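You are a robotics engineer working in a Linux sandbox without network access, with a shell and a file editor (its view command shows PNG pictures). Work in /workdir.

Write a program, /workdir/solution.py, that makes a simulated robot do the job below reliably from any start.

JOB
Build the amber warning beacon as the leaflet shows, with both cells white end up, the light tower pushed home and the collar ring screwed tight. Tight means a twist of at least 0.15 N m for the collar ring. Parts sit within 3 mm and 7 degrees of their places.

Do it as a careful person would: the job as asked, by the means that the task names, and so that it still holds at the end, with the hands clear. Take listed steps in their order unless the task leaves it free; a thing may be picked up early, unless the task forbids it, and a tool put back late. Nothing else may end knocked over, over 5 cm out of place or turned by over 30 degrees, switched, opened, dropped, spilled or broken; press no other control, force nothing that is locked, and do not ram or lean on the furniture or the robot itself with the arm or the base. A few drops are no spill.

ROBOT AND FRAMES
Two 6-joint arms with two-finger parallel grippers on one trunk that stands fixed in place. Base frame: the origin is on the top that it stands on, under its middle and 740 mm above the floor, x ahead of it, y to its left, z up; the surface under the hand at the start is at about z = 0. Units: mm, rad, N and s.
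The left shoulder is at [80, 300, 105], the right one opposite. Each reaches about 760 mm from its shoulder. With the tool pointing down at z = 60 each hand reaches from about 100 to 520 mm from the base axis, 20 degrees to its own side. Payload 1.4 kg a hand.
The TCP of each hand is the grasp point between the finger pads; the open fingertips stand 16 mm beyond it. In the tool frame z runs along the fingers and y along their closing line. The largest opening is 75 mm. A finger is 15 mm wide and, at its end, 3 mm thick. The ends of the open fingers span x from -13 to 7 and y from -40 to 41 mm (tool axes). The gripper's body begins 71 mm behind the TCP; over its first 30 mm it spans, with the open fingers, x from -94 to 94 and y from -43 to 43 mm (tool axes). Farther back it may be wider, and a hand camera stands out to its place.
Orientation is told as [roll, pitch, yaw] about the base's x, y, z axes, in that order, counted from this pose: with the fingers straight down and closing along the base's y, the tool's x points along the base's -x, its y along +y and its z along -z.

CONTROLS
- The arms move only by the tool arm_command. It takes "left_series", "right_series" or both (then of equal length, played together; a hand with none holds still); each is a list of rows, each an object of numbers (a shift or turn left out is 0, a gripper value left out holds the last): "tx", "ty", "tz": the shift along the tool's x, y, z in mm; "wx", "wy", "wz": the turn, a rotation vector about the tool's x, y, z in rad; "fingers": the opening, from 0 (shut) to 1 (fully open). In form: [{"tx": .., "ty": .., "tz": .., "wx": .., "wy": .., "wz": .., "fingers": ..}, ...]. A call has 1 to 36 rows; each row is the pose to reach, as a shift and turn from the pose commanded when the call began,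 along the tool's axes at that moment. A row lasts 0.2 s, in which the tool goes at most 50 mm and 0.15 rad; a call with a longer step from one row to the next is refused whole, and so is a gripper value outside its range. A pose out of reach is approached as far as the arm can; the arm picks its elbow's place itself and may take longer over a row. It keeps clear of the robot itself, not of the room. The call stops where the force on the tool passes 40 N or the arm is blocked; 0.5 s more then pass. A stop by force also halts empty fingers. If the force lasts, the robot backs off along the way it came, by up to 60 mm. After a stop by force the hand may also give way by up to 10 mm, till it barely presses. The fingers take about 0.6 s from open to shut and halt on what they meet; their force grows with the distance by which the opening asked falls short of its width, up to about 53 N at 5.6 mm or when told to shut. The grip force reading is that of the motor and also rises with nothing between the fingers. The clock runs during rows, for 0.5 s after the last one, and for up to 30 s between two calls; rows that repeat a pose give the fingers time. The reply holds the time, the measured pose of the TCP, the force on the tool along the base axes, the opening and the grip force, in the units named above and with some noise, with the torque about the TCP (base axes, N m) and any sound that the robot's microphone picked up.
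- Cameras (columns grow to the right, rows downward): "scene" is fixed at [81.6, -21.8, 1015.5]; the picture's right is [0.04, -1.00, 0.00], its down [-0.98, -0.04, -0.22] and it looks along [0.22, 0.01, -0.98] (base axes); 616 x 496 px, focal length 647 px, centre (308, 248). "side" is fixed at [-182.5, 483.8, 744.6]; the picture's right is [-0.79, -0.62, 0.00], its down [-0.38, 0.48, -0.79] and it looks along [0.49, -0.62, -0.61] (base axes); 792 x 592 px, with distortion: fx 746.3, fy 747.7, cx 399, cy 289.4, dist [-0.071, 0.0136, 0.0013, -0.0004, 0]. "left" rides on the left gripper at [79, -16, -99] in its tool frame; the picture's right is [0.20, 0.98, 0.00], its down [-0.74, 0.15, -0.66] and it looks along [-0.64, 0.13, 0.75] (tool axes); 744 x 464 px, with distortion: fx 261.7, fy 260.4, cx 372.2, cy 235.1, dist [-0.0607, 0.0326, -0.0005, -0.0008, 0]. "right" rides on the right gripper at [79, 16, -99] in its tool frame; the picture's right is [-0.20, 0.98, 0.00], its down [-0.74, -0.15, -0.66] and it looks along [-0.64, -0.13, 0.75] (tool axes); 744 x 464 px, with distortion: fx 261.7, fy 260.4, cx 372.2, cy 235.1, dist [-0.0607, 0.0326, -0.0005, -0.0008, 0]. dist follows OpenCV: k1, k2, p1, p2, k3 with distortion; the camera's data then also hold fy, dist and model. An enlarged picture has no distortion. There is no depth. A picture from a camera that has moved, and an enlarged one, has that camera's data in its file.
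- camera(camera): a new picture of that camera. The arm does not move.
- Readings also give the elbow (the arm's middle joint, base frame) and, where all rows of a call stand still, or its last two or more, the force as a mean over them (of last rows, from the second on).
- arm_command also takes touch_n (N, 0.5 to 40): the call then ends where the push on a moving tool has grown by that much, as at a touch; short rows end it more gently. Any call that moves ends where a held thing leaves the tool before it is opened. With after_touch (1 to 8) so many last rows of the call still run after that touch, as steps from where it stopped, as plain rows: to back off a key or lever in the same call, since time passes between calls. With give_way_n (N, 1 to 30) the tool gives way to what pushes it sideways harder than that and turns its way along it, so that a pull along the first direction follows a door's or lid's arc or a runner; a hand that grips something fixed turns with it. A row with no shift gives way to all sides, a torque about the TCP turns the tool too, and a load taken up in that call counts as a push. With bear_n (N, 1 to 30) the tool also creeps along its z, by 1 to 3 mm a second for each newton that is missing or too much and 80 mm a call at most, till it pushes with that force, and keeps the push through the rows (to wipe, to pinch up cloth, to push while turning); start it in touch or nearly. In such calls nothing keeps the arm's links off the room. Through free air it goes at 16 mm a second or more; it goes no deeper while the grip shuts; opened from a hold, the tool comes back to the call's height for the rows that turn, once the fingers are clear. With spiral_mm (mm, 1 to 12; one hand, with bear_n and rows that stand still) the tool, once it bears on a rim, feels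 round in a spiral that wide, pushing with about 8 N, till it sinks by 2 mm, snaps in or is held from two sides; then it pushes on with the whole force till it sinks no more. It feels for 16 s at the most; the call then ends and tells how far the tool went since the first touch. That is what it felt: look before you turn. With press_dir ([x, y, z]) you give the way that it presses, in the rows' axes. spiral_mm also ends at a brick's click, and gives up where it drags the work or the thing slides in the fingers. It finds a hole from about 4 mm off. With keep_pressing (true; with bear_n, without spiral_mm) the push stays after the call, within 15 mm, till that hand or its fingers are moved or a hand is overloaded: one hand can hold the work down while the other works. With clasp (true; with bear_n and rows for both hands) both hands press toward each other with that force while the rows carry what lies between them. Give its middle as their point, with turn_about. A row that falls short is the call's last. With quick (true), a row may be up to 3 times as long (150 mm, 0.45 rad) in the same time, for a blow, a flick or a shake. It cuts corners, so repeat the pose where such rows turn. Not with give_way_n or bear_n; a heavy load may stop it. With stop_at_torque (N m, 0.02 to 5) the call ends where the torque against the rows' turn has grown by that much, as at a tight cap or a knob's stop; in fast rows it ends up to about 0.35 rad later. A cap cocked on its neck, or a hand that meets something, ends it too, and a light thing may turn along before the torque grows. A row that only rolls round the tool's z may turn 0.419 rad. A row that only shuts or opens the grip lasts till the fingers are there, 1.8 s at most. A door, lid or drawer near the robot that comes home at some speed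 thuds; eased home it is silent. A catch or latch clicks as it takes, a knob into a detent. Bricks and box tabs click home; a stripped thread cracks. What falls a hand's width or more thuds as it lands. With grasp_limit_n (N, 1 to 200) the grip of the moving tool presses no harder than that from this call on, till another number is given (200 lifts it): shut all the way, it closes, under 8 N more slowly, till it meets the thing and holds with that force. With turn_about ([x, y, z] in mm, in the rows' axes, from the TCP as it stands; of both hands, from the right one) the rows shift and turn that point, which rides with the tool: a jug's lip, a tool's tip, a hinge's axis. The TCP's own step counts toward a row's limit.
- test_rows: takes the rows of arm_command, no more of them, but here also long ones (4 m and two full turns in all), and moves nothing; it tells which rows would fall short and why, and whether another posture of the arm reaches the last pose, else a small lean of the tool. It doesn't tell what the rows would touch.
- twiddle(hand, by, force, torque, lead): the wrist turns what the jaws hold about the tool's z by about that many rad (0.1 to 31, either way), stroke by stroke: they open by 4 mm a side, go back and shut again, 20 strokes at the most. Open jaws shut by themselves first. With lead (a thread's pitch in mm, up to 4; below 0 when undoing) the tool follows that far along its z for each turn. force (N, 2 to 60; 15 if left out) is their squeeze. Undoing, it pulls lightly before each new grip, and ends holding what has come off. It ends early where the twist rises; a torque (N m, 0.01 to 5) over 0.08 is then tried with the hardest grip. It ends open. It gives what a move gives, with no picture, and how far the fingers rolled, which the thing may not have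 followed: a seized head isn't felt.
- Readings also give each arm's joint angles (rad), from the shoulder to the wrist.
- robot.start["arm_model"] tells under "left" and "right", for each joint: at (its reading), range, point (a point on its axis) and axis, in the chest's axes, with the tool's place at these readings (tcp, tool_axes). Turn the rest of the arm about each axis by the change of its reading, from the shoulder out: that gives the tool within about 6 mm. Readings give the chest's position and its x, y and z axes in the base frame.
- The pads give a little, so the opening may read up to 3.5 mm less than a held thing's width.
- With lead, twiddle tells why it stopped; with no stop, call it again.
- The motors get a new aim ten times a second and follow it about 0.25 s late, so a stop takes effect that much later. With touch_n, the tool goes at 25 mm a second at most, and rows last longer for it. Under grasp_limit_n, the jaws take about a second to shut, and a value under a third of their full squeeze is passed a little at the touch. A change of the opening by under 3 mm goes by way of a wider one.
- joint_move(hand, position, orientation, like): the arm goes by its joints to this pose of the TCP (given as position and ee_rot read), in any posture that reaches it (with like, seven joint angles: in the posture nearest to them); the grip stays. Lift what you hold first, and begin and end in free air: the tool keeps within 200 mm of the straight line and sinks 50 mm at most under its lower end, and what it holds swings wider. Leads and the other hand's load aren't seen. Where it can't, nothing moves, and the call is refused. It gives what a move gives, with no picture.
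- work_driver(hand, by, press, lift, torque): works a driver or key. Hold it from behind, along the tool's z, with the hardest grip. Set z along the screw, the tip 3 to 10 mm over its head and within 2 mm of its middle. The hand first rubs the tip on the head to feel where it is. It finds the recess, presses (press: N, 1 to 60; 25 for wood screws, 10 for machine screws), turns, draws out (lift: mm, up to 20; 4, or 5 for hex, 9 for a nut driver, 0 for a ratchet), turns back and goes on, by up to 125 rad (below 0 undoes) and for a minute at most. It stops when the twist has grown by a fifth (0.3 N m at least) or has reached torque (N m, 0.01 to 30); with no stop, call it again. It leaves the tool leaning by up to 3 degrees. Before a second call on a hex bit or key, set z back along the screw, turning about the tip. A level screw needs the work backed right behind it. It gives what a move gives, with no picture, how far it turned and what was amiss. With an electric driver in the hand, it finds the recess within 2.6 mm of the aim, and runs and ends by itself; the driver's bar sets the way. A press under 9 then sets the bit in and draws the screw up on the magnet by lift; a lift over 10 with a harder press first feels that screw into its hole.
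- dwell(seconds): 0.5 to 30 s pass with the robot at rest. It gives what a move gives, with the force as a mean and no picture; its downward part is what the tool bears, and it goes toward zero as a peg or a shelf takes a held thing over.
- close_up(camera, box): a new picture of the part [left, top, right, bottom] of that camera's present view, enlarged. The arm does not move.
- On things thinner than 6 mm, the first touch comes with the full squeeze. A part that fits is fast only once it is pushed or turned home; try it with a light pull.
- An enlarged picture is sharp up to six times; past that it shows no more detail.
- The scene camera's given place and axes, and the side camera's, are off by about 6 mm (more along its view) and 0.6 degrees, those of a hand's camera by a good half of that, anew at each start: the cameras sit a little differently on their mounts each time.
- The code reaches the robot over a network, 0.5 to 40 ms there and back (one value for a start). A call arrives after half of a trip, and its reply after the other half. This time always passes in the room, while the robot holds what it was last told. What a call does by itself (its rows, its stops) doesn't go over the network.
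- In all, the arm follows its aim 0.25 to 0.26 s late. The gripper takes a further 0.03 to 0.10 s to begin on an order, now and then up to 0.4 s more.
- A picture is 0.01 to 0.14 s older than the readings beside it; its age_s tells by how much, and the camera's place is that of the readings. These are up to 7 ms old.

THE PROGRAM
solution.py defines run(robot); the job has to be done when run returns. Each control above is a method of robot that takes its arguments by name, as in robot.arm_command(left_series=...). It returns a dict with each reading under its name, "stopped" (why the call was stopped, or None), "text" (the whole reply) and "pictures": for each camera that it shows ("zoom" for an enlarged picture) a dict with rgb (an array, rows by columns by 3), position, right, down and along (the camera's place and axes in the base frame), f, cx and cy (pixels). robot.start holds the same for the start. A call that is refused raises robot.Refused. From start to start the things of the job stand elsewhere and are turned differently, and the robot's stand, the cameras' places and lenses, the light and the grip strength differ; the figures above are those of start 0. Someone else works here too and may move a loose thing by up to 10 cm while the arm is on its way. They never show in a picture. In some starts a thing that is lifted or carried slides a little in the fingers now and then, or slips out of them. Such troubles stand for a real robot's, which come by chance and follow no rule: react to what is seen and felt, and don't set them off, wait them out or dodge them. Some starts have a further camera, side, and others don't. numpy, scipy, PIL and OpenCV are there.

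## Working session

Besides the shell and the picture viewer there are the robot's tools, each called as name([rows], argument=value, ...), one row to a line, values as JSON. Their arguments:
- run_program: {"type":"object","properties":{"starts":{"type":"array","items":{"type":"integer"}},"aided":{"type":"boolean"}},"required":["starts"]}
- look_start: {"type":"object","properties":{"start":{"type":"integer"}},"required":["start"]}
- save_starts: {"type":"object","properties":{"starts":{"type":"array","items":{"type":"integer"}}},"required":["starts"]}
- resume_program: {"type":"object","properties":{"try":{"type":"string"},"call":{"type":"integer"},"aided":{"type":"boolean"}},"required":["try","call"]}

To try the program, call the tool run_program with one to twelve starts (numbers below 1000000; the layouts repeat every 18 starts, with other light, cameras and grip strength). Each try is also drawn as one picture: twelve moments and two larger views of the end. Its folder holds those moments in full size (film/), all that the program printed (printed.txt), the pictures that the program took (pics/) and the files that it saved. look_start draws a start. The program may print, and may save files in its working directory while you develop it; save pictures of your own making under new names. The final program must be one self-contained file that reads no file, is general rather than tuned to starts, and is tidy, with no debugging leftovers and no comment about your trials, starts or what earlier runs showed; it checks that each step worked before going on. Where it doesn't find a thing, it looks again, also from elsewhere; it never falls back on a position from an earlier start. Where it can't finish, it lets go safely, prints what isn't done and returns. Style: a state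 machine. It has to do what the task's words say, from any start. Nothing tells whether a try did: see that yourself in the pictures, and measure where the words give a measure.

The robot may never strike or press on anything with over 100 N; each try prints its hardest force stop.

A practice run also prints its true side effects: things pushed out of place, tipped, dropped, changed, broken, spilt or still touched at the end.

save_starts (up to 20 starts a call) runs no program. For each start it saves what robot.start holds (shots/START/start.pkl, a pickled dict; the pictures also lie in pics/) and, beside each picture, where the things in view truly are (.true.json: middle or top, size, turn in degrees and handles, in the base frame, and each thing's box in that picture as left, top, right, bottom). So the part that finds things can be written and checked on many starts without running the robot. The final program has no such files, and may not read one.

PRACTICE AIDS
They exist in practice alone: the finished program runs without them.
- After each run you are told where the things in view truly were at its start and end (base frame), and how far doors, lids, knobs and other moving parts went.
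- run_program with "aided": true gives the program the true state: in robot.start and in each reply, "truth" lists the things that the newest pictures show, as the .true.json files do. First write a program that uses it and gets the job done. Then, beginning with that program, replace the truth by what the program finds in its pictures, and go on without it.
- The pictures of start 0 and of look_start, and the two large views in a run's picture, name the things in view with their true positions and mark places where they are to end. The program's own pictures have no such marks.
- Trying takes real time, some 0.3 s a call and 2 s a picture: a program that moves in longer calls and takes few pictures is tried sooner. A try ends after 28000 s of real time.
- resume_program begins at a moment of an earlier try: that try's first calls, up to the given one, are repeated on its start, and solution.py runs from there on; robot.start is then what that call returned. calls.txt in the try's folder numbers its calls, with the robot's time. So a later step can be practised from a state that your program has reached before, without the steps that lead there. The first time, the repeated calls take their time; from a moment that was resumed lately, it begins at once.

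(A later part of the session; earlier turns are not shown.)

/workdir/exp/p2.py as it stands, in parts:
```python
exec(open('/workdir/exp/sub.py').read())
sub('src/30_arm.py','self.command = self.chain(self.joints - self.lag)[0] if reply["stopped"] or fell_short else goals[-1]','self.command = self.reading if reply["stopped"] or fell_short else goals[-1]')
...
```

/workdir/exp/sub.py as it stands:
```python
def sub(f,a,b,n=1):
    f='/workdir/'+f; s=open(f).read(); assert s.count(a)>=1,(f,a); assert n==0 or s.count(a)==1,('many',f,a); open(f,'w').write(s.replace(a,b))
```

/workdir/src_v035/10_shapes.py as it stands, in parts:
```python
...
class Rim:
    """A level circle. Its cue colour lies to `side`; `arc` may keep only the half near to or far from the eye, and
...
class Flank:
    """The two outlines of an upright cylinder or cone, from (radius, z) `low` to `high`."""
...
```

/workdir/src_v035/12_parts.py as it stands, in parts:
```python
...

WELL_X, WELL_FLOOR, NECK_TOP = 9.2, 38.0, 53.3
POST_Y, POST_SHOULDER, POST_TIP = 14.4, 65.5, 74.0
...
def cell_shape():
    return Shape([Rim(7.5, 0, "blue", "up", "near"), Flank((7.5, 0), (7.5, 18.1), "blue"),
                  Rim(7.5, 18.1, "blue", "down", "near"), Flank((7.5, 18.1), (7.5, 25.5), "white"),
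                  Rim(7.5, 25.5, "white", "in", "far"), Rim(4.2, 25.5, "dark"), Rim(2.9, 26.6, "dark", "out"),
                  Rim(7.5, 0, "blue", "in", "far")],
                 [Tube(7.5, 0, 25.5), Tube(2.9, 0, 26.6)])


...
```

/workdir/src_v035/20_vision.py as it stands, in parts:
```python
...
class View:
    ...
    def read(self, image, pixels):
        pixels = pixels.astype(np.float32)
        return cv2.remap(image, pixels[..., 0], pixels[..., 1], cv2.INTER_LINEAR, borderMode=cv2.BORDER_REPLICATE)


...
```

```bash
cd /workdir && cat exp/a15.py && cat exp/dev.py && cat sm.sh lg.sh && cat exp/common.py
```

```text
exec(open('/workdir/exp/common.py').read())
Z={'cell':38.5,'board':66,'seal':46,'lens':50,'collar':41.2}
acc=collections.defaultdict(list)
for run in sorted(os.listdir('runs')):
    if run[:3] not in('033','035','036') or not os.path.exists(f'runs/{run}/rec.pkl'): continue
    for r in recs(run):
        ks=r['name'].split('_')[1:]
        if len(ks)!=2 or ks[0]!='base' or ks[1] not in Z or r['held'] or r['opening']<74: continue
        k=ks[1]; fb=r['fits'][0]; fp=r['fits'][-1]
        if fp['quality']<.66 or fb['quality']<.6: continue
        v=view_of(r); fing=list(v.screens)
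        others=[(SHAPES[a],p) for a,p,f in r['world'] if f]
        # poses as seen (before the calibration moved on)
        eb,ep=fb['expected'],fp['expected']
        v.screens=fing+others+[(SHAPES[k],ep)]; B=find(v,SHAPES['base'],eb,fb['doubt']).pose
        v.screens=fing+[o for o in others]+[(SHAPES['base'],B)]
        P=find(v,SHAPES[k],ep,fp['doubt']).pose; L=inverse(B)@P
        if abs(L[2,3]-Z[k])>3: continue
        P0=B@upright([*(L[:2,3]*(k in('cell',))),Z[k]],yaw_of(L))
        F=fit(v,SHAPES[k],P0,[1,1,.001,.001,.001,.03] if k in('cell','board','seal') else [.3,.3,.001,.001,.001,.03],1.0)
        t=Trace(v,SHAPES[k],F.pose); sc=v.scale(F.pose[:3,3]); g,s=find_edges(v,t,.6*sc)
        owner=np.repeat(np.arange(len(SHAPES[k].edges)),[len(e.sample(np.array([100.,0,100]))[0]) for e in SHAPES[k].edges])[t.chosen]
        for i in np.unique(owner):
            m=(owner==i)&(s>.12)
            if m.sum()>3: acc[k,i].append(np.median(g[m])/sc)
        acc[k,'dz'].append(L[2,3]-Z[k]); acc[k,'dxy'].append(norm(L[:2,3]) if k!='cell' else 0)
for key in sorted(acc,key=str):
    k,i=key; e=SHAPES[k].edges[i] if not isinstance(i,str) else None
    d='' if e is None else (type(e).__name__,getattr(e,'radius',''),getattr(e,'centre',[0,0,''])[2],e.cue,getattr(e,'side','') if type(e).__name__=='Rim' else '',getattr(e,'arc',''))
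    if k!='board' or e is None or type(e).__name__=='Rim': print(key,d,'n',len(acc[key]),'mean %.3f sd %.3f'%(np.mean(acc[key]),np.std(acc[key])))
# ---- practice hooks
import os, pickle, time, sys, traceback
from PIL import Image
np.set_printoptions(precision=2, suppress=True, linewidth=220)
LOG = open('log.txt', 'w'); DEV = dict(n=0, calls=0, t=0.0, views=[], link=None, rec=[])
os.makedirs('my', exist_ok=True)
def log(*a): print('[%d %.0fs]' % (DEV['calls'], DEV['t']), *a, file=LOG, flush=True)
def tw(t): return '%s %s' % (np.asarray(t[:3]).round(2), (np.asarray(t[3:]) / DEG).round(1))
def ps(p): return '%s yaw %.1f tilt %.1f' % (p[:3, 3].round(1), yaw_of(p) / DEG, tilt_of(p) / DEG)
class Counting:
    def __init__(s, robot): s.robot = robot; s.start = robot.start; s.Refused = robot.Refused
    def __getattr__(s, name):
        f = getattr(s.robot, name)
        def call(**k):
            r = f(**k); DEV['calls'] += 1; DEV['t'] = r.get('time_s', DEV['t'])
            if 'truth' in r: DEV['truth'] = r['truth']
            if name not in ('camera', 'close_up'):
                side = k.get('hand') or ('left' if 'left_series' in k else 'right')
                extra = {a: b for a, b in k.items() if not a.endswith('series')}
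                txt = [l for l in r['text'].split('\n') if l and not l.startswith(('left_', 'right_', 'chest', 'time_s', 'truth')) and 'joints allow' not in l]
                log('  ', name[:3], side[0], len(k.get(side + '_series', [])), extra or '', 'F', r[side + '_force'], 'T', r[side + '_torque'], 'w', r[side + '_width'], r[side + '_gripper_force'], r['stopped'] or '', ' | '.join(txt)[:400])
            return r
        return call
def overlay(view, items, text):
    im = (255 * (view.rgb / 255) ** 0.7).astype(np.uint8).copy()
    for shape, pose, screens in items:
        view.screens = screens; t = Trace(view, shape, pose)
        if not len(t.chosen): continue
        sc = view.scale(pose[:3, 3]); g, s = find_edges(view, t, max(.3 * sc, 2))
        for p, gg, ss in zip(t.pixels, g, s):
            ok = abs(gg) < max(.22 * sc, 1.2) and ss > .12
            cv2.circle(im, tuple(int(round(v * 16)) for v in p), 18, (0, 255, 0) if ok else (255, 0, 255), -1, cv2.LINE_AA, 4)
    cv2.putText(im, text, (4, im.shape[0] - 8), 0, .5, (255, 255, 0), 1, cv2.LINE_AA)
    return im
_find = find
def find(view, shape, pose, doubt):
    r = _find(view, shape, pose, doubt); kind = next((k for k, v in SHAPES.items() if v.edges[0] is shape.edges[0]), '?')
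    DEV['views'].append((view, shape, r, list(view.screens), kind, pose, doubt))
    return r
_look = Hands.look
def look(self, arm, *parts, **k):
    DEV['views'] = []; q = arm.joints; tool = arm.pose; out = _look(self, arm, *parts, **k); V = DEV['views']
    name = '%03d_%s' % (DEV['calls'], '_'.join(p.kind for p in parts)); view = V[0][0]
    Image.fromarray(overlay(view, [(v[1], v[2].pose, v[3]) for v in V], name + ' ' + ' '.join('%.2f' % v[2].quality for v in V))).save('my/%s.jpg' % name, quality=85)
    DEV['rec'].append(dict(name=name, side=arm.side, q=q, tool=tool, opening=arm.opening, camera=view.pose, focal=view.focal, centre=view.centre, held=arm.held and arm.held.kind,
                           fits=[dict(kind=v[4], pose=v[2].pose, quality=v[2].quality, expected=v[5], doubt=v[6]) for v in V], world=[(p.kind, p.pose, p.fitted) for p in self.world.parts]))
    for v in V: log('look', v[4], 'q %.2f n %d' % (v[2].quality, v[2].count), 'moved', tw(twist_to(v[5], v[2].pose)), 'sd', np.sqrt(np.diag(v[6]))[:3].round(1), '->', ps(v[2].pose))
    return out
Hands.look = look
def wrap(cls, name, show=None):
    f = getattr(cls, name)
    def g(self, *a, **k):
        log(name.upper(), *[getattr(x, 'kind', None) or getattr(x, 'side', None) or (x if isinstance(x, (int, float, str)) else '') for x in a])
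        t0 = time.process_time(); r = f(self, *a, **k)
        if show: log(name, '=>', show(self, r), 'cpu %.1f' % (time.process_time() - t0))
        return r
    setattr(cls, name, g)
def dump(obj, tag):
    class P(pickle.Pickler):
        def persistent_id(s, o):
            if o is obj.hands.link: return ('link',)
            if isinstance(o, type) and o.__name__ in globals() and globals()[o.__name__] is o: return ('cls', o.__name__)
            if isinstance(o, Shape):
                for k, v in SHAPES.items():
                    if v is o: return ('shape', k)
    obj.saved_reply = {k: v for k, v in obj.hands.link.reply.items() if k != 'pictures'}
    keep = obj.survey.views, obj.survey.finds, obj.setback; obj.survey.views, obj.survey.finds, obj.setback = [], [], None
    with open('state_%d.pkl' % DEV['calls'], 'wb') as f: P(f).dump(obj)
    obj.survey.views, obj.survey.finds, obj.setback = keep
    log('STATE', DEV['calls'], tag)
def undump(path, link):
    class U(pickle.Unpickler):
        def persistent_load(s, i): return link if i[0] == 'link' else globals()[i[1]] if i[0] == 'cls' else SHAPES[i[1]]
    DEV['calls'] = int(path.split('_')[-1][:-4])
    return U(open(path, 'rb')).load()
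def shot(link, tag, P=None, half=40, cams=('side', 'scene')):
    for cam in cams:
        pic = link.camera(cam)
        if P is not None:
            v = View(pic); u = v.project(np.array(P, float)); h = max(half * v.scale(np.array(P, float)), v.size[1] / 12); w = h * v.size[0] / v.size[1]
            pic = link.close_up(cam, [u[0] - w, u[1] - h, u[0] + w, u[1] + h])
        Image.fromarray(pic['rgb']).save('my/%03d_%s_%s.png' % (DEV['calls'], tag, cam))
for n in ('pick', 'insert', 'align', 'put_down', 'inspect', 'calibrate', 'centre_seal', 'straddle'): wrap(Hands, n)
wrap(Hands, 'press_home', lambda s, r: r)
wrap(Arm, 'find_fingers', lambda s, r: (len(s.mount_fixes), s.mount_fixes and tw(s.mount_fixes[-1])))
wrap(Hands, 'enter'); wrap(Hands, 'plug'); wrap(Hands, 'press_on')
def showplan(p): return p and (p.arm.side, p.grasp.family, 'skew %.0f' % (norm(twist_to(p.grasp.local, p.grasp.approach)[3:]) / DEG), p.release, p.spot is not None and ps(p.spot))
wrap(Planner, 'direct', lambda s, r: (round(r[0], 2), showplan(r[1]))); wrap(Planner, 'staged', lambda s, r: showplan(r)); wrap(Planner, 'site', lambda s, r: showplan(r))
wrap(Screwing, 'height', lambda s, r: '%.1f turned %.0f' % (r, s.turned / DEG)); wrap(Screwing, 'tighten', lambda s, r: r)
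_turn = Screwing.turn
def turn(self, yaws, press):
    r = _turn(self, yaws, press); log('turn %.0f press %.0f lag %.3f twist %.3f z %.1f' % (yaws[-1] / DEG, press, r, self.twist(r), self.arm.pose[2, 3])); return r
Screwing.turn = turn
_scan = Survey.scan
def scan(self, camera, wide, marked, thorough):
    t0 = time.process_time(); before = self.lost(); _scan(self, camera, wide, marked, thorough)
    if before: log('scan', camera, 'cpu %.0f' % (time.process_time() - t0), 'found', [(p.kind, *p.middle[:2].round().astype(int).tolist(), max([round(float(f[0]), 2) for f in self.finds if f[1] == p.kind and norm(middle_of(p.shape, f[2]) - p.middle) < 5], default=0)) for p in before if not p.lost], 'lost', [p.kind for p in self.world.parts if p.lost])
Survey.scan = scan
def state(name):
    f = getattr(Job, name)
    def g(self):
        if name in ('site', 'fetch', 'fit', 'screw', 'tighten', 'search', 'check'): dump(self, name)
        log('==', name.upper(), self.due and self.due.kind)
        try: return f(self)
        except Setback as e: log('!! SETBACK', name, e, '|', ' < '.join('%s:%d' % (fr.name, fr.lineno) for fr in traceback.extract_tb(e.__traceback__)[::-1][:4])); raise
    g.__name__ = name; setattr(Job, name, g)
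for n in ('search', 'measure', 'site', 'fetch', 'set_aside', 'fit', 'check', 'screw', 'tighten', 'recover', 'finish', 'press'): state(n)
_target = Hands.target
def target(self, arm, part):
    t = _target(self, arm, part); e = twist_to(t, part.pose); ax = unit((part.pose[:3, 3] - arm.camera[:3, 3]) * [1, 1, 0])
    log('  off %s away %.2f side %.2f h %.2f' % (part.kind, e[:3] @ ax, e[:3] @ np.cross(UP, ax), e[2]), (e[3:] / DEG).round(1)); return t
Hands.target = target
RESUME = None
def run(robot):
    try:
        if RESUME:
            job = undump(RESUME, Link(Counting(robot))); job.begin = job.decide
            job.hands.link.reply = {**job.saved_reply, **job.hands.link.reply}
        else: job = Job(Counting(robot))
        job.run()
    except Exception: log(traceback.format_exc()); print(traceback.format_exc()[-600:])
    pickle.dump(DEV['rec'], open('rec.pkl', 'wb')); log('END cpu %.0f' % time.process_time())
#!/bin/bash
# sm.sh run: setbacks and ends of all starts of a run
for d in $(ls -d runs/$1_start* | sort -t t -k3 -n); do k=${d##*start}; echo "--- $k (layout $((k%18))) $(tail -1 $d/log.txt | cut -c1-60) $(grep -o 'tighten => .\{5\}' $d/log.txt | tail -1) $(tail -1 $d/printed.txt | cut -c1-70)"; grep 'SETBACK\|Error' $d/log.txt | sed 's/!! SETBACK//; s/ < g:[0-9]*//g' | cut -c1-${2:-150} | head -${3:-8}; done
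#!/bin/bash
# lg.sh run start: the log without looks and arm calls
grep -v 'look \|  off \|FINGERS\|fingers =>\|ENTER\|  arm [rl]\|STATE\|ALIGN\|\] turn \|STRADDLE\|\] HEIGHT\|\] DIRECT\|\] PICK\|\] INSERT\|\] INSPECT\|== MEASURE' runs/$1_start$2/log.txt | cut -c1-200 | uniq | awk '{k=$0; sub(/^\[[0-9]* [0-9]*s\] /,"",k); if (!(seen[$0]++)) print}'
import sys,os,glob,pickle,json,time
from PIL import Image
for f in sorted(glob.glob('/workdir/src/[0-8]*.py')): exec(compile(open(f).read(),f,'exec'))
np.set_printoptions(precision=2,suppress=True,linewidth=200)
def load(run):
    R=pickle.load(open(f'{run}/rec.pkl','rb'))
    for r in R: r['pic']=dict(r['cam'],rgb=np.array(Image.open(f"{run}/{r['file']}").convert('RGB')))
    return R
def draw(view,items,gamma=0.7,text=None):
    im=(255*(view.rgb/255)**gamma).astype(np.uint8).copy()
    for shape,pose in items:
        t=Trace(view,shape,pose)
        if not len(t.chosen): continue
        sc=view.scale(pose[:3,3]); g,s=find_edges(view,t,max(.3*sc,2))
        for p,gg,ss in zip(t.pixels,g,s):
            ok=abs(gg)<max(.22*sc,1.2) and ss>.12
            cv2.circle(im,tuple(int(round(v*16)) for v in p),18,(0,255,0) if ok else (255,0,255),-1,cv2.LINE_AA,4)
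    if text: cv2.putText(im,text,(4,im.shape[0]-8),0,.5,(255,255,0),1,cv2.LINE_AA)
    return im
def sheet(ims,out,cols=2,w=None):
    if w: ims=[cv2.resize(i,(w,int(i.shape[0]*w/i.shape[1])),interpolation=cv2.INTER_AREA) for i in ims]
    H=max(i.shape[0] for i in ims);W=max(i.shape[1] for i in ims); M=np.zeros((H*((len(ims)+cols-1)//cols),W*cols,3),np.uint8)
    for k,i in enumerate(ims): M[k//cols*H:k//cols*H+i.shape[0],k%cols*W:k%cols*W+i.shape[1]]=i
    Image.fromarray(M).save(out)
class FakeLink:
    def __init__(s,start=0): s.reply=pickle.load(open(f'/workdir/shots/{start}/start.pkl','rb'))
def state(path):
    link=FakeLink()
    class U(pickle.Unpickler):
        def persistent_load(s,i): return link if i[0]=='link' else globals()[i[1]] if i[0]=='cls' else SHAPES[i[1]]
    H=U(open(path,'rb')).load(); link.reply={**link.reply,**getattr(H,'saved_reply',{})}; return H
def ps(p): return '%s yaw %.1f tilt %.1f'%(p[:3,3].round(1),yaw_of(p)/DEG,tilt_of(p)/DEG)
def get(H,kind): return next(p for p in H.world.parts if p.kind==kind)
def recs(run):
    R=pickle.load(open(f'/workdir/runs/{run}/rec.pkl','rb')); J={}
    files=sorted(glob.glob(f'/workdir/runs/{run}/pics/*_zoom.json'),key=lambda f:int(os.path.basename(f).split('_')[0])); ds=[json.load(open(f)) for f in files]; i=0
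    for r in R:
        for j in range(i,len(ds)):
            if abs(ds[j]['f']-r['focal'][0])<.06 and abs(ds[j]['cx']-.5-r['centre'][0])<.06 and abs(ds[j]['cy']-.5-r['centre'][1])<.06: r['file']=files[j][:-5]+'.png'; r['data']=ds[j]; i=j+1; break
    return [r for r in R if 'file' in r]
def view_of(r,skip=()):
    v=View(dict(r['data'],rgb=np.array(Image.open(r['file']).convert('RGB'))),r['camera']); v.screens=[(Shape([],[Fingers(r['opening'],1.2)]),r['tool'])]; return v
```

```bash
cd /workdir && cat src/20_vision.py src/10_shapes.py
```

```text
# ---------------------------------------------------------------- pictures and fitting

RAY_STEPS = np.r_[np.arange(0.6, 6, 0.6), np.arange(6, 36, 1.2), np.arange(36, 108, 3.0), np.arange(108, 220, 6.0)]
TURN_STEP = 12 * DEG
CUE_WEIGHTS = np.array(list(CUES.values()), np.float32)


def camera_pose(picture):
    axes = np.array([picture["right"], picture["down"], picture["along"]], float).T
    return frame(picture["position"], orthonormal(axes))


class View:
    """A picture with the pose of its camera and the things, as (shape, pose), that may hide others in it."""

    def __init__(self, picture, pose=None, screens=()):
        self.rgb = picture["rgb"].astype(np.float32)
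        self.logs = np.log(cv2.GaussianBlur(self.rgb, (0, 0), 1.0) + 12)
        self.size = np.array(self.rgb.shape[1::-1])
        self.pose = camera_pose(picture) if pose is None else pose
        self.focal = np.array([picture["f"], picture.get("fy", picture["f"])], float)
        self.centre = np.array([picture["cx"], picture["cy"]], float) - 0.5
        self.dist = np.array(picture.get("dist", np.zeros(5)), float)
        self.screens = list(screens)

    @property
    def eye(self):
        return self.pose[:3, 3]

    def project(self, points):
        local = apply(inverse(self.pose), points)
        flat = np.clip(local[..., :2] / np.maximum(local[..., 2:], 1e-3), -3, 3)
        square = (flat ** 2).sum(-1, keepdims=True)
        return flat * (1 + self.dist[0] * square + self.dist[1] * square ** 2) * self.focal + self.centre

    def on_plane(self, pixels, z):
        seen = flat = (np.asarray(pixels, float) - self.centre) / self.focal
        for _ in range(6):
            square = (flat ** 2).sum(-1, keepdims=True)
            flat = seen / (1 + self.dist[0] * square + self.dist[1] * square ** 2)
        rays = np.concatenate([flat, np.ones_like(flat[..., :1])], -1) @ self.pose[:3, :3].T
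        return self.eye + rays * (z - self.eye[2]) / np.minimum(rays[..., 2:], -1e-3)

    def scale(self, point):
        """Pixels per mm at a point."""
        return self.focal[0] / max(apply(inverse(self.pose), point)[2], 1.0)

    def holds(self, pixels, margin=3):
        return ((pixels > margin) & (pixels < self.size - 1 - margin)).all(-1)

    def hidden(self, points, screens):
        rays = points[:, None] + RAY_STEPS[:, None] * unit(self.eye - points)[:, None]
        covered = np.zeros(len(points), bool)
        for shape, pose in screens:
            covered |= (shape.distance(apply(inverse(pose), rays)) < -0.12).any(1)
        return covered

    def read(self, image, pixels):
        pixels = pixels.astype(np.float32)
        return cv2.remap(image, pixels[..., 0], pixels[..., 1], cv2.INTER_LINEAR, borderMode=cv2.BORDER_REPLICATE)


class Trace:
    """The points of a shape's edges that a view shows, with their places and normals in the picture."""

    def __init__(self, view, shape, pose, chosen=None):
        points, tangents, sides, keep = shape.sample(apply(inverse(pose), view.eye))
        points = apply(pose, points)
        if chosen is None:
            chosen = np.flatnonzero(keep)
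            chosen = chosen[~view.hidden(points[chosen], [(shape, pose)] + view.screens)]
        self.chosen, self.points, self.cues = chosen, points[chosen], shape.cues[chosen]
        self.pixels = view.project(self.points)
        ahead = unit(view.project(self.points + 0.1 * tangents[chosen] @ pose[:3, :3].T) - self.pixels)
        inward = view.project(self.points + 0.1 * unit(sides[chosen]) @ pose[:3, :3].T) - self.pixels
        normals = ahead[:, ::-1] * [1, -1]
        self.normals = normals * np.sign((normals * inward).sum(1))[:, None]


def find_edges(view, trace, reach):
    """For each traced point: how far along its normal the picture's edge lies, and how strong that edge is."""
    half = int(np.ceil(reach)) + 4
    offsets = np.arange(-half, half + 1)
    along = trace.normals[:, ::-1] * [1, -1]
    pixels = trace.pixels[:, None] + offsets[:, None] * trace.normals[:, None]
    colours = np.mean([view.read(view.rgb, pixels + k * along[:, None]) for k in (-2, -1, 0, 1, 2)], 0)
    signal = (np.log(colours + 12) * CUE_WEIGHTS[trace.cues][:, None]).sum(-1)
    rise = 3 * ndimage.gaussian_filter1d(signal, 1.2, axis=1, order=1, mode="nearest")
    peaks = (rise >= np.roll(rise, 1, 1)) & (rise >= np.roll(rise, -1, 1)) & (np.abs(offsets) <= half - 4)
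    merit = np.where(peaks, np.tanh(rise / 0.4), -1) * np.exp(-(offsets / reach) ** 2)
    best, rows = merit.argmax(1).clip(4, 2 * half - 4), np.arange(len(merit))
    window = colours[rows[:, None], best[:, None] + np.arange(-4, 5)]
    step = window[:, 6] - window[:, 2]
    slopes = np.maximum((np.diff(window, axis=1) * step[:, None]).sum(-1), 0) ** 2
    slopes *= [0.2, 0.8, 1, 1, 1, 1, 0.8, 0.2]
    fine = (slopes * np.arange(-3.5, 4)).sum(1) / np.maximum(slopes.sum(1), 1e-6)
    strength = np.where(merit[rows, best] > 0, rise[rows, best], 0) * view.holds(trace.pixels)
    return offsets[best] + fine, strength


class Fit:
    """A fitted pose, the share of edge points that were met, and the pose's information matrix."""

    def __init__(self, pose, quality=0.0, count=0, information=None):
        self.pose, self.quality, self.count = pose, quality, count
        self.information = np.zeros((6, 6)) if information is None else information


def fit(view, shape, pose, spread, reach=2.0):
    """Draws a shape's edges onto those of the picture. `spread` tells how well the pose is known: six
    deviations (shift and turn, base axes) or their covariance; `reach` is the first search range in mm."""
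    spread = np.asarray(spread, float)
    prior = np.diag(1 / spread ** 2) if spread.ndim == 1 else np.linalg.inv(spread)
    if not shape.period:
        prior[3:, 3:] += 1e6 * np.outer(pose[:3, 2], pose[:3, 2])
    scale, start, chosen = view.scale(pose[:3, 3]), pose, None
    ranges = np.geomspace(max(reach * scale, 2.5), max(0.3 * scale, 2.0), 7)
    for turn, span in enumerate(ranges):
        trace = Trace(view, shape, pose, None if turn in (0, 3) else chosen)
        chosen = trace.chosen
        if len(chosen) < 8:
            return Fit(start)
        gaps, strength = find_edges(view, trace, span)
        arms = trace.points - pose[:3, 3]
        moves = [np.broadcast_to(axis, arms.shape) for axis in np.eye(3)] + [np.cross(axis, arms) for axis in np.eye(3)]
        jacobian = np.stack([((view.project(trace.points + 1e-3 * move) - trace.pixels) * trace.normals).sum(1) / 1e-3
                             for move in moves], 1)
        trust = np.clip((strength - 0.05) / 0.25, 0, 1)
        twist, drift = np.zeros(6), twist_to(start, pose)
        for width in np.geomspace(span, max(span / 4, 0.9), 5):
            weights = trust / (1 + ((gaps - jacobian @ twist) / width) ** 2) ** 2 / (2 * width) ** 2
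            information = (jacobian.T * weights) @ jacobian
            twist = np.linalg.solve(information + prior, (jacobian.T * weights) @ gaps - prior @ drift)
        pose = nudged(pose, twist)
    met = (np.abs(gaps - jacobian @ twist) < max(0.22 * scale, 1.2)) & (strength > 0.12)
    shown = view.holds(trace.pixels)
    return Fit(pose, met.sum() / max(shown.sum(), 0.5 * len(shown)), int(met.sum()), information)


def search(view, shape, pose, radius, grain=1.5):
    """Slides a shape over the picture, by up to `radius` mm on the level; gives the best few (score, pose)."""
    trace = Trace(view, shape, pose)
    if len(trace.chosen) < 8:
        return [(-1.0, pose)]
    centre = trace.points.mean(0)
    scale = view.scale(centre)
    gap = max(grain * scale * 0.8, 1.0)
    steps = np.arange(-np.ceil(radius / grain), np.ceil(radius / grain) + 1) * grain
    shifts = np.array([(x, y, 0) for x in steps for y in steps if np.hypot(x, y) <= radius + 1e-6])
    slides = view.project(centre + shifts) - view.project(centre)
    some = slice(None, None, max(1, len(trace.chosen) // 110))
    pixels, normals = trace.pixels[some] + slides[:, None], gap * trace.normals[some]
    contrast = view.read(view.logs, pixels + normals) - view.read(view.logs, pixels - normals)
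    scores = (np.tanh((contrast * CUE_WEIGHTS[trace.cues[some]]).sum(-1) / 0.5) * view.holds(pixels)).mean(1)
    peaks = []
    while len(peaks) < 3 and scores.max() > -1:
        best = shifts[scores.argmax()]
        peaks.append((float(scores.max()), shifted(pose, best)))
        scores[np.linalg.norm(shifts - best, axis=1) < 2.1 * grain] = -1
    return peaks


def find(view, shape, pose, doubt):
    """Searches for a shape as far from `pose` as the covariance `doubt` allows, and fits it."""
    radius = 3 * np.sqrt(max(doubt[0, 0], doubt[1, 1]))
    period = 2 * np.pi if tilt_of(pose) > 1 else shape.period
    counts = np.minimum([2, 2, 3] * np.sqrt(np.diag(doubt)[3:]), [0.5, 0.5, period / 2]) // TURN_STEP
    rolls, pitches, yaws = (np.arange(-count, count + 1) * TURN_STEP for count in counts)
    turns = {*itertools.product(rolls, pitches, [0.0]), *itertools.product([0.0], [0.0], yaws)}
    guesses = [nudged(pose, np.r_[0, 0, 0, turn]) for turn in sorted(turns)]
    found = [peak for guess in guesses for peak in search(view, shape, guess, radius, np.clip(radius / 10, 0.8, 2.5))]
    guesses = [guess for _, guess in sorted(found, key=first, reverse=True)[:1 + int(min(radius / 4, 4))]] + [pose]
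    guesses = [fit(view, shape, guess, doubt, np.clip(radius / 5, 1.5, 3)).pose for guess in guesses]
    return max((fit(view, shape, guess, doubt, 1.0) for guess in guesses), key=lambda result: result.quality)


# ---------------------------------------------------------------- shapes

# What tells the two sides of an edge apart: weights on the logarithms of red, green and blue.
CUES = {
    "dark": (-0.5, -0.5, -0.5),
    "faint": (-1.5, -1.5, -1.5),
    "light": (0.5, 0.5, 0.5),
    "white": (3.0, -2.0, 0.5),
    "yellow": (0.5, 0.5, -1.0),
    "blue": (-1.0, 0.0, 1.0),
    "red": (1.5, -1.5, 0.0),
    "amber": (1.5, -0.5, -1.0),
}
SIDES = {"in": (-1, 0), "out": (1, 0), "up": (0, 1), "down": (0, -1)}
CELL = 4.0
GRID = np.stack(np.meshgrid(np.arange(-60, 720, CELL), np.arange(-800, 700, CELL), [0.0], indexing="ij"), -1)[:, :, 0]


class Rim:
    """A level circle. Its cue colour lies to `side`; `arc` may keep only the half near to or far from the eye, and
    `steep` may keep it only for an eye that is, or is not, nearly overhead."""

    def __init__(self, radius, z, cue, side="in", arc=None, at=(0, 0), steep=None):
        self.radius, self.centre, self.cue, self.side, self.arc = radius, np.array([*at, z], float), cue, side, arc
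        self.steep = steep
        self.count = int(np.clip(2 * np.pi * radius / 1.4, 16, 90))

    def sample(self, eye):
        angles = (np.arange(self.count) + 0.5) * 2 * np.pi / self.count
        radial = np.stack([np.cos(angles), np.sin(angles), 0 * angles], 1)
        points = self.centre + self.radius * radial
        facing = (unit((eye - points) * [1, 1, 0]) * radial).sum(1)
        keep = {None: np.ones(self.count, bool), "near": facing > 0.12, "far": facing < 0.0}[self.arc]
        keep &= self.steep in (None, unit(eye - self.centre)[2] > 0.93)
        outward, upward = SIDES[self.side]
        return points, np.cross(UP, radial), outward * radial + upward * UP, keep


class Flank:
    """The two outlines of an upright cylinder or cone, from (radius, z) `low` to `high`."""

    def __init__(self, low, high, cue, at=(0, 0)):
        self.low, self.high, self.cue, self.at = low, high, cue, np.array([*at, 0], float)
        self.count = int(np.clip(abs(high[1] - low[1]) / 1.4, 2, 24))

    def sample(self, eye):
        (r0, z0), (r1, z1) = self.low, self.high
        slope = (r1 - r0) / (z1 - z0)
        away = eye - self.at
        cosine = (r0 + slope * (away[2] - z0)) / max(np.hypot(*away[:2]), 1e-6)
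        angles = np.arctan2(away[1], away[0]) + np.repeat([-1, 1], self.count) * np.arccos(np.clip(cosine, -1, 1))
        radial = np.stack([np.cos(angles), np.sin(angles), 0 * angles], 1)
        heights = np.tile((np.arange(self.count) + 0.5) / self.count, 2)[:, None] * (z1 - z0)
        points = self.at + (r0 + slope * heights) * radial + (z0 + heights) * UP
        return points, unit(UP + slope * radial), -radial, np.full(len(points), abs(cosine) < 0.95)


class Line:
    """A straight edge with its cue colour toward `side`; it counts only where the eye sees the face `shown`
    and does not see the face `hidden` (both are outward normals)."""

    def __init__(self, start, end, cue, side, shown=None, hidden=None):
        self.start, self.end, self.side = np.array(start, float), np.array(end, float), np.array(side, float)
        self.cue, self.shown, self.hidden = cue, shown, hidden
        self.count = int(np.clip(norm(self.end - self.start) / 1.4, 2, 24))

    def sample(self, eye):
        along = self.end - self.start
        points = self.start + (np.arange(self.count)[:, None] + 0.5) / self.count * along
        sight = unit(eye - self.start - along / 2)
        keep = ((self.shown is None or sight @ self.shown > 0.15)
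                and (self.hidden is None or sight @ self.hidden < 0.02))
        ones = np.ones((self.count, 1))
        return points, ones * unit(along), ones * self.side, np.full(self.count, keep)


def outline(corners, cue, shown):
    """The edges of a flat polygon filled with the cue colour."""
    corners = np.array(corners, float)
    return [Line(a, b, cue, corners.mean(0) - (a + b) / 2, shown=np.array(shown, float))
            for a, b in zip(corners, np.roll(corners, -1, 0))]


def box_outline(low, high, cue):
    """The edges of a box, each counted where it parts a face that is seen from one that is not."""
    bounds, axes, edges = np.array([low, high], float), np.eye(3), []
    for face, other in itertools.permutations(range(3), 2):
        along = 3 - face - other
        for i, j in itertools.product((0, 1), repeat=2):
            ends = np.zeros((2, 3))
            ends[:, face], ends[:, other], ends[:, along] = bounds[i, face], bounds[j, other], bounds[:, along]
            shown, hidden = (2 * i - 1) * axes[face], (2 * j - 1) * axes[other]
            edges.append(Line(*ends, cue, -hidden, shown, hidden))
    return edges


class Tube:
    """An upright solid of revolution with straight walls."""

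    def __init__(self, radius, z0, z1, bore=0.0, at=(0, 0)):
        self.radius, self.z0, self.z1, self.bore, self.at = radius, z0, z1, bore, at

    def distance(self, points):
        r = np.hypot(points[..., 0] - self.at[0], points[..., 1] - self.at[1])
        sideways = np.maximum(r - self.radius, self.bore - r) if self.bore else r - self.radius
        return np.maximum(sideways, np.maximum(self.z0 - points[..., 2], points[..., 2] - self.z1))


class Box:
    def __init__(self, low, high):
        self.low, self.high = np.array(low, float), np.array(high, float)

    def distance(self, points):
        return np.maximum(self.low - points, points - self.high).max(-1)


class Relief:
    """What stands on the marked cells of the table's grid: up to `height`, leaning away from the free cells."""

    def __init__(self, marked, height, lean=0.0):
        self.gaps = CELL * (ndimage.distance_transform_edt(~marked) - ndimage.distance_transform_edt(marked))
        self.height, self.lean = height, lean

    def distance(self, points):
        gaps, z = self.gaps[cells_at(points)], points[..., 2]
        return np.maximum(gaps * np.cos(self.lean) + z * np.sin(self.lean), z - self.height)


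def cells_at(points):
    index = np.rint((points[..., :2] - GRID[0, 0, :2]) / CELL).astype(int)
    return tuple(np.moveaxis(np.clip(index, 0, np.array(GRID.shape[:2]) - 1), -1, 0))


class Moved:
    """An edge or a solid of one thing, at the pose that this has on another."""

    def __init__(self, item, pose):
        self.item, self.pose, self.cue = item, pose, getattr(item, "cue", None)

    def distance(self, points):
        return self.item.distance(apply(inverse(self.pose), points))

    def sample(self, eye):
        points, tangents, sides, keep = self.item.sample(apply(inverse(self.pose), eye))
        return apply(self.pose, points), tangents @ self.pose[:3, :3].T, sides @ self.pose[:3, :3].T, keep


class Shape:
    """The edges by which a thing is recognised, the solids that it fills, and the turn about its z after which
    it looks the same again (0 for a round thing)."""

    def __init__(self, edges, solids, period=0.0):
        self.edges, self.solids, self.period = edges, solids, period
        if edges:
            samples = [edge.sample(np.array([300.0, 0, 300]))[0] for edge in edges]
            self.cues = np.concatenate([[list(CUES).index(edge.cue)] * len(points) for edge, points in zip(edges, samples)])
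            self.cloud = np.vstack(samples)[::3]

    def distance(self, points):
        return np.min([solid.distance(points) for solid in self.solids], 0)

    def sample(self, eye):
        return [np.concatenate(column) for column in zip(*(edge.sample(eye) for edge in self.edges))]
```

```bash
cd /workdir && cp -r src src_v036 && cat exp/sub.py && python - <<'E'
exec(open('exp/sub.py').read())
f='src/12_parts.py'
sub(f,'WELL_X, WELL_FLOOR, NECK_TOP = 9.2, 38.0, 53.3','WELL_X, WELL_FLOOR, NECK_TOP = 9.2, 38.5, 53.3')
sub(f,'''                  Rim(7.5, 18.1, "blue", "down", "near"), Flank((7.5, 18.1), (7.5, 25.5), "white"),
                  Rim(7.5, 25.5, "white", "in", "far"), Rim(4.2, 25.5, "dark"), Rim(2.9, 26.6, "dark", "out"),''','''                  Rim(7.75, 18.1, "blue", "down", "near"), Flank((7.75, 18.1), (7.75, 25.5), "white"),
                  Rim(7.55, 25.5, "white", "in", "far"), Rim(4.32, 25.5, "dark"), Rim(3.03, 26.6, "dark", "out"),''')
E
export OMP_NUM_THREADS=1; time python exp/a15.py
```

```text
def sub(f,a,b,n=1):
    f='/workdir/'+f; s=open(f).read(); assert s.count(a)>=1,(f,a); assert n==0 or s.count(a)==1,('many',f,a); open(f,'w').write(s.replace(a,b))
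('board', 'dxy')  n 12 mean 0.396 sd 0.120
('board', 'dz')  n 12 mean -0.373 sd 0.199
('board', np.int64(0)) ('Rim', 18.55, np.float64(1.3), 'white', 'in', 'far') n 12 mean 0.041 sd 0.075
('board', np.int64(1)) ('Rim', 18.55, np.float64(-0.2), 'white', 'up', 'near') n 12 mean 0.005 sd 0.045
('board', np.int64(26)) ('Rim', 3.25, np.float64(1.3), 'yellow', 'in', None) n 12 mean 0.050 sd 0.010
('board', np.int64(27)) ('Rim', 2.3, np.float64(1.3), 'yellow', 'out', None) n 12 mean -0.170 sd 0.028
('board', np.int64(28)) ('Rim', 3.25, np.float64(1.3), 'yellow', 'in', None) n 12 mean 0.050 sd 0.018
('board', np.int64(29)) ('Rim', 2.3, np.float64(1.3), 'yellow', 'out', None) n 12 mean -0.172 sd 0.021
('cell', 'dxy')  n 23 mean 0.000 sd 0.000
('cell', 'dz')  n 23 mean -0.866 sd 0.213
('cell', np.int64(2)) ('Rim', 7.75, np.float64(18.1), 'blue', 'down', 'near') n 23 mean -0.083 sd 0.021
('cell', np.int64(3)) ('Flank', '', '', 'white', '', '') n 23 mean -0.038 sd 0.029
('cell', np.int64(4)) ('Rim', 7.55, np.float64(25.5), 'white', 'in', 'far') n 23 mean 0.095 sd 0.027
('cell', np.int64(5)) ('Rim', 4.32, np.float64(25.5), 'dark', 'in', None) n 23 mean 0.012 sd 0.017
('cell', np.int64(6)) ('Rim', 3.03, np.float64(26.6), 'dark', 'out', None) n 23 mean -0.014 sd 0.021
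('collar', 'dxy')  n 4 mean 0.345 sd 0.042
('collar', 'dz')  n 4 mean -0.524 sd 0.097
('collar', np.int64(0)) ('Rim', 29.45, np.float64(0.0), 'dark', 'up', 'near') n 4 mean 0.044 sd 0.043
('collar', np.int64(1)) ('Flank', '', '', 'dark', '', '') n 4 mean 0.122 sd 0.029
('collar', np.int64(2)) ('Rim', 28.25, np.float64(19.5), 'dark', 'in', 'far') n 4 mean 0.066 sd 0.028
('collar', np.int64(3)) ('Rim', 23.05, np.float64(19.5), 'dark', 'out', 'near') n 4 mean 0.014 sd 0.005
('lens', 'dxy')  n 4 mean 1.532 sd 0.509
('lens', 'dz')  n 4 mean -1.336 sd 0.220
('lens', np.int64(0)) ('Rim', 24.8, np.float64(0.0), 'amber', 'up', 'near') n 4 mean 0.317 sd 0.242
('lens', np.int64(1)) ('Flank', '', '', 'amber', '', '') n 4 mean 0.006 sd 0.036
('lens', np.int64(2)) ('Rim', 19.8, np.float64(58.7), 'amber', 'in', 'far') n 4 mean 0.528 sd 0.188
('seal', 'dxy')  n 4 mean 0.186 sd 0.080
('seal', 'dz')  n 4 mean -0.906 sd 0.520
('seal', np.int64(0)) ('Rim', 24.7, np.float64(0.0), 'red', 'up', 'near') n 4 mean 0.044 sd 0.007
('seal', np.int64(1)) ('Rim', 24.7, np.float64(3.5), 'red', 'in', 'far') n 4 mean 0.148 sd 0.085
('seal', np.int64(2)) ('Rim', 20.6, np.float64(3.5), 'red', 'out', 'near') n 4 mean -0.043 sd 0.224
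('seal', np.int64(3)) ('Rim', 20.6, np.float64(3.5), 'light', 'out', 'far') n 4 mean 0.245 sd 0.043
real	0m21.126s
user	0m20.905s
sys	0m0.156s
```

```bash
cd /workdir && ./lg.sh 036 146 | awk -F'[][ ]' '$2>=290' | head -90
```

```text
[290 431s] == FIT tower
[297 444s] PLUG right tower
[297 444s] PRESS_HOME right 
[303 451s] press_home => True cpu 0.1
[306 455s] == CHECK tower
[308 461s] == FETCH seal
[308 461s] direct => (np.float64(0.1), ('right', 0, 'skew 0', 8.2, False)) cpu 0.6
[357 531s] !! SETBACK fetch the seal is not where it was expected | must_see:1750 < pick:1814 < g:2379 < carry_out:2201
[357 531s] == RECOVER seal
[362 536s] == FETCH seal
[362 536s] direct => (np.float64(0.32), ('right', 0, 'skew 0', 8.2, False)) cpu 0.6
[412 587s] == FIT seal
[415 592s] !! SETBACK fit the seal is not where it was expected | must_see:1750 < target:1875 < target:2435 < align:1881
[415 592s] == RECOVER seal
[418 600s] == CHECK seal
[424 610s] !! SETBACK check the seal is not where it was expected | inspect:1773 < g:2379 < check:2240 < g:2429
[424 610s] == RECOVER seal
[424 610s] == SEARCH seal
[431 610s] scan scene cpu 1 found [('seal', 301, -230, 0.88)] lost []
[437 620s] == FETCH seal
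[437 620s] direct => (np.float64(0.35), ('right', 0, 'skew 0', 8.2, False)) cpu 0.7
[493 687s] == FIT seal
[496 692s] !! SETBACK fit the seal is not where it was expected | must_see:1750 < target:1875 < target:2435 < align:1881
[496 692s] == RECOVER seal
[499 700s] == CHECK seal
[505 711s] !! SETBACK check the seal is not where it was expected | inspect:1773 < g:2379 < check:2240 < g:2429
[505 711s] == RECOVER seal
[505 711s] == SEARCH seal
[512 711s] scan scene cpu 2 found [('seal', 316, -284, 0.34)] lost []
[518 724s] == FETCH seal
[518 724s] direct => (np.float64(1.91), ('right', 0, 'skew 0', 8.2, False)) cpu 0.4
[531 746s] !! SETBACK fetch the fingers are not round the seal | pick:1797 < g:2379 < carry_out:2201 < fetch:2190
[531 746s] == RECOVER seal
[532 747s] == FETCH seal
[532 747s] direct => (inf, None) cpu 0.4
[532 747s] STAGED seal
[532 747s] staged => None cpu 0.5
[532 747s] !! SETBACK fetch no way to take the seal to its place | fetch:2189 < g:2429
[532 747s] == RECOVER seal
[533 749s] == SITE seal
[533 749s] == FETCH seal
[533 749s] direct => (inf, None) cpu 0.4
[533 749s] STAGED seal
[533 749s] staged => None cpu 0.5
[533 749s] !! SETBACK fetch no way to take the seal to its place | fetch:2189 < g:2429
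[533 749s] == RECOVER seal
[534 750s] == SITE seal
[534 750s] == FETCH seal
[534 750s] direct => (inf, None) cpu 0.3
[534 750s] STAGED seal
[534 750s] staged => None cpu 0.5
[534 750s] !! SETBACK fetch no way to take the seal to its place | fetch:2189 < g:2429
[534 750s] == RECOVER seal
[535 752s] == SITE seal
[535 752s] == FETCH seal
[535 752s] direct => (inf, None) cpu 0.3
[535 752s] STAGED seal
[535 752s] staged => None cpu 0.5
[535 752s] !! SETBACK fetch no way to take the seal to its place | fetch:2189 < g:2429
[535 752s] == RECOVER seal
[536 754s] == SITE seal
[536 754s] == FINISH seal
[538 757s] END cpu 318
```

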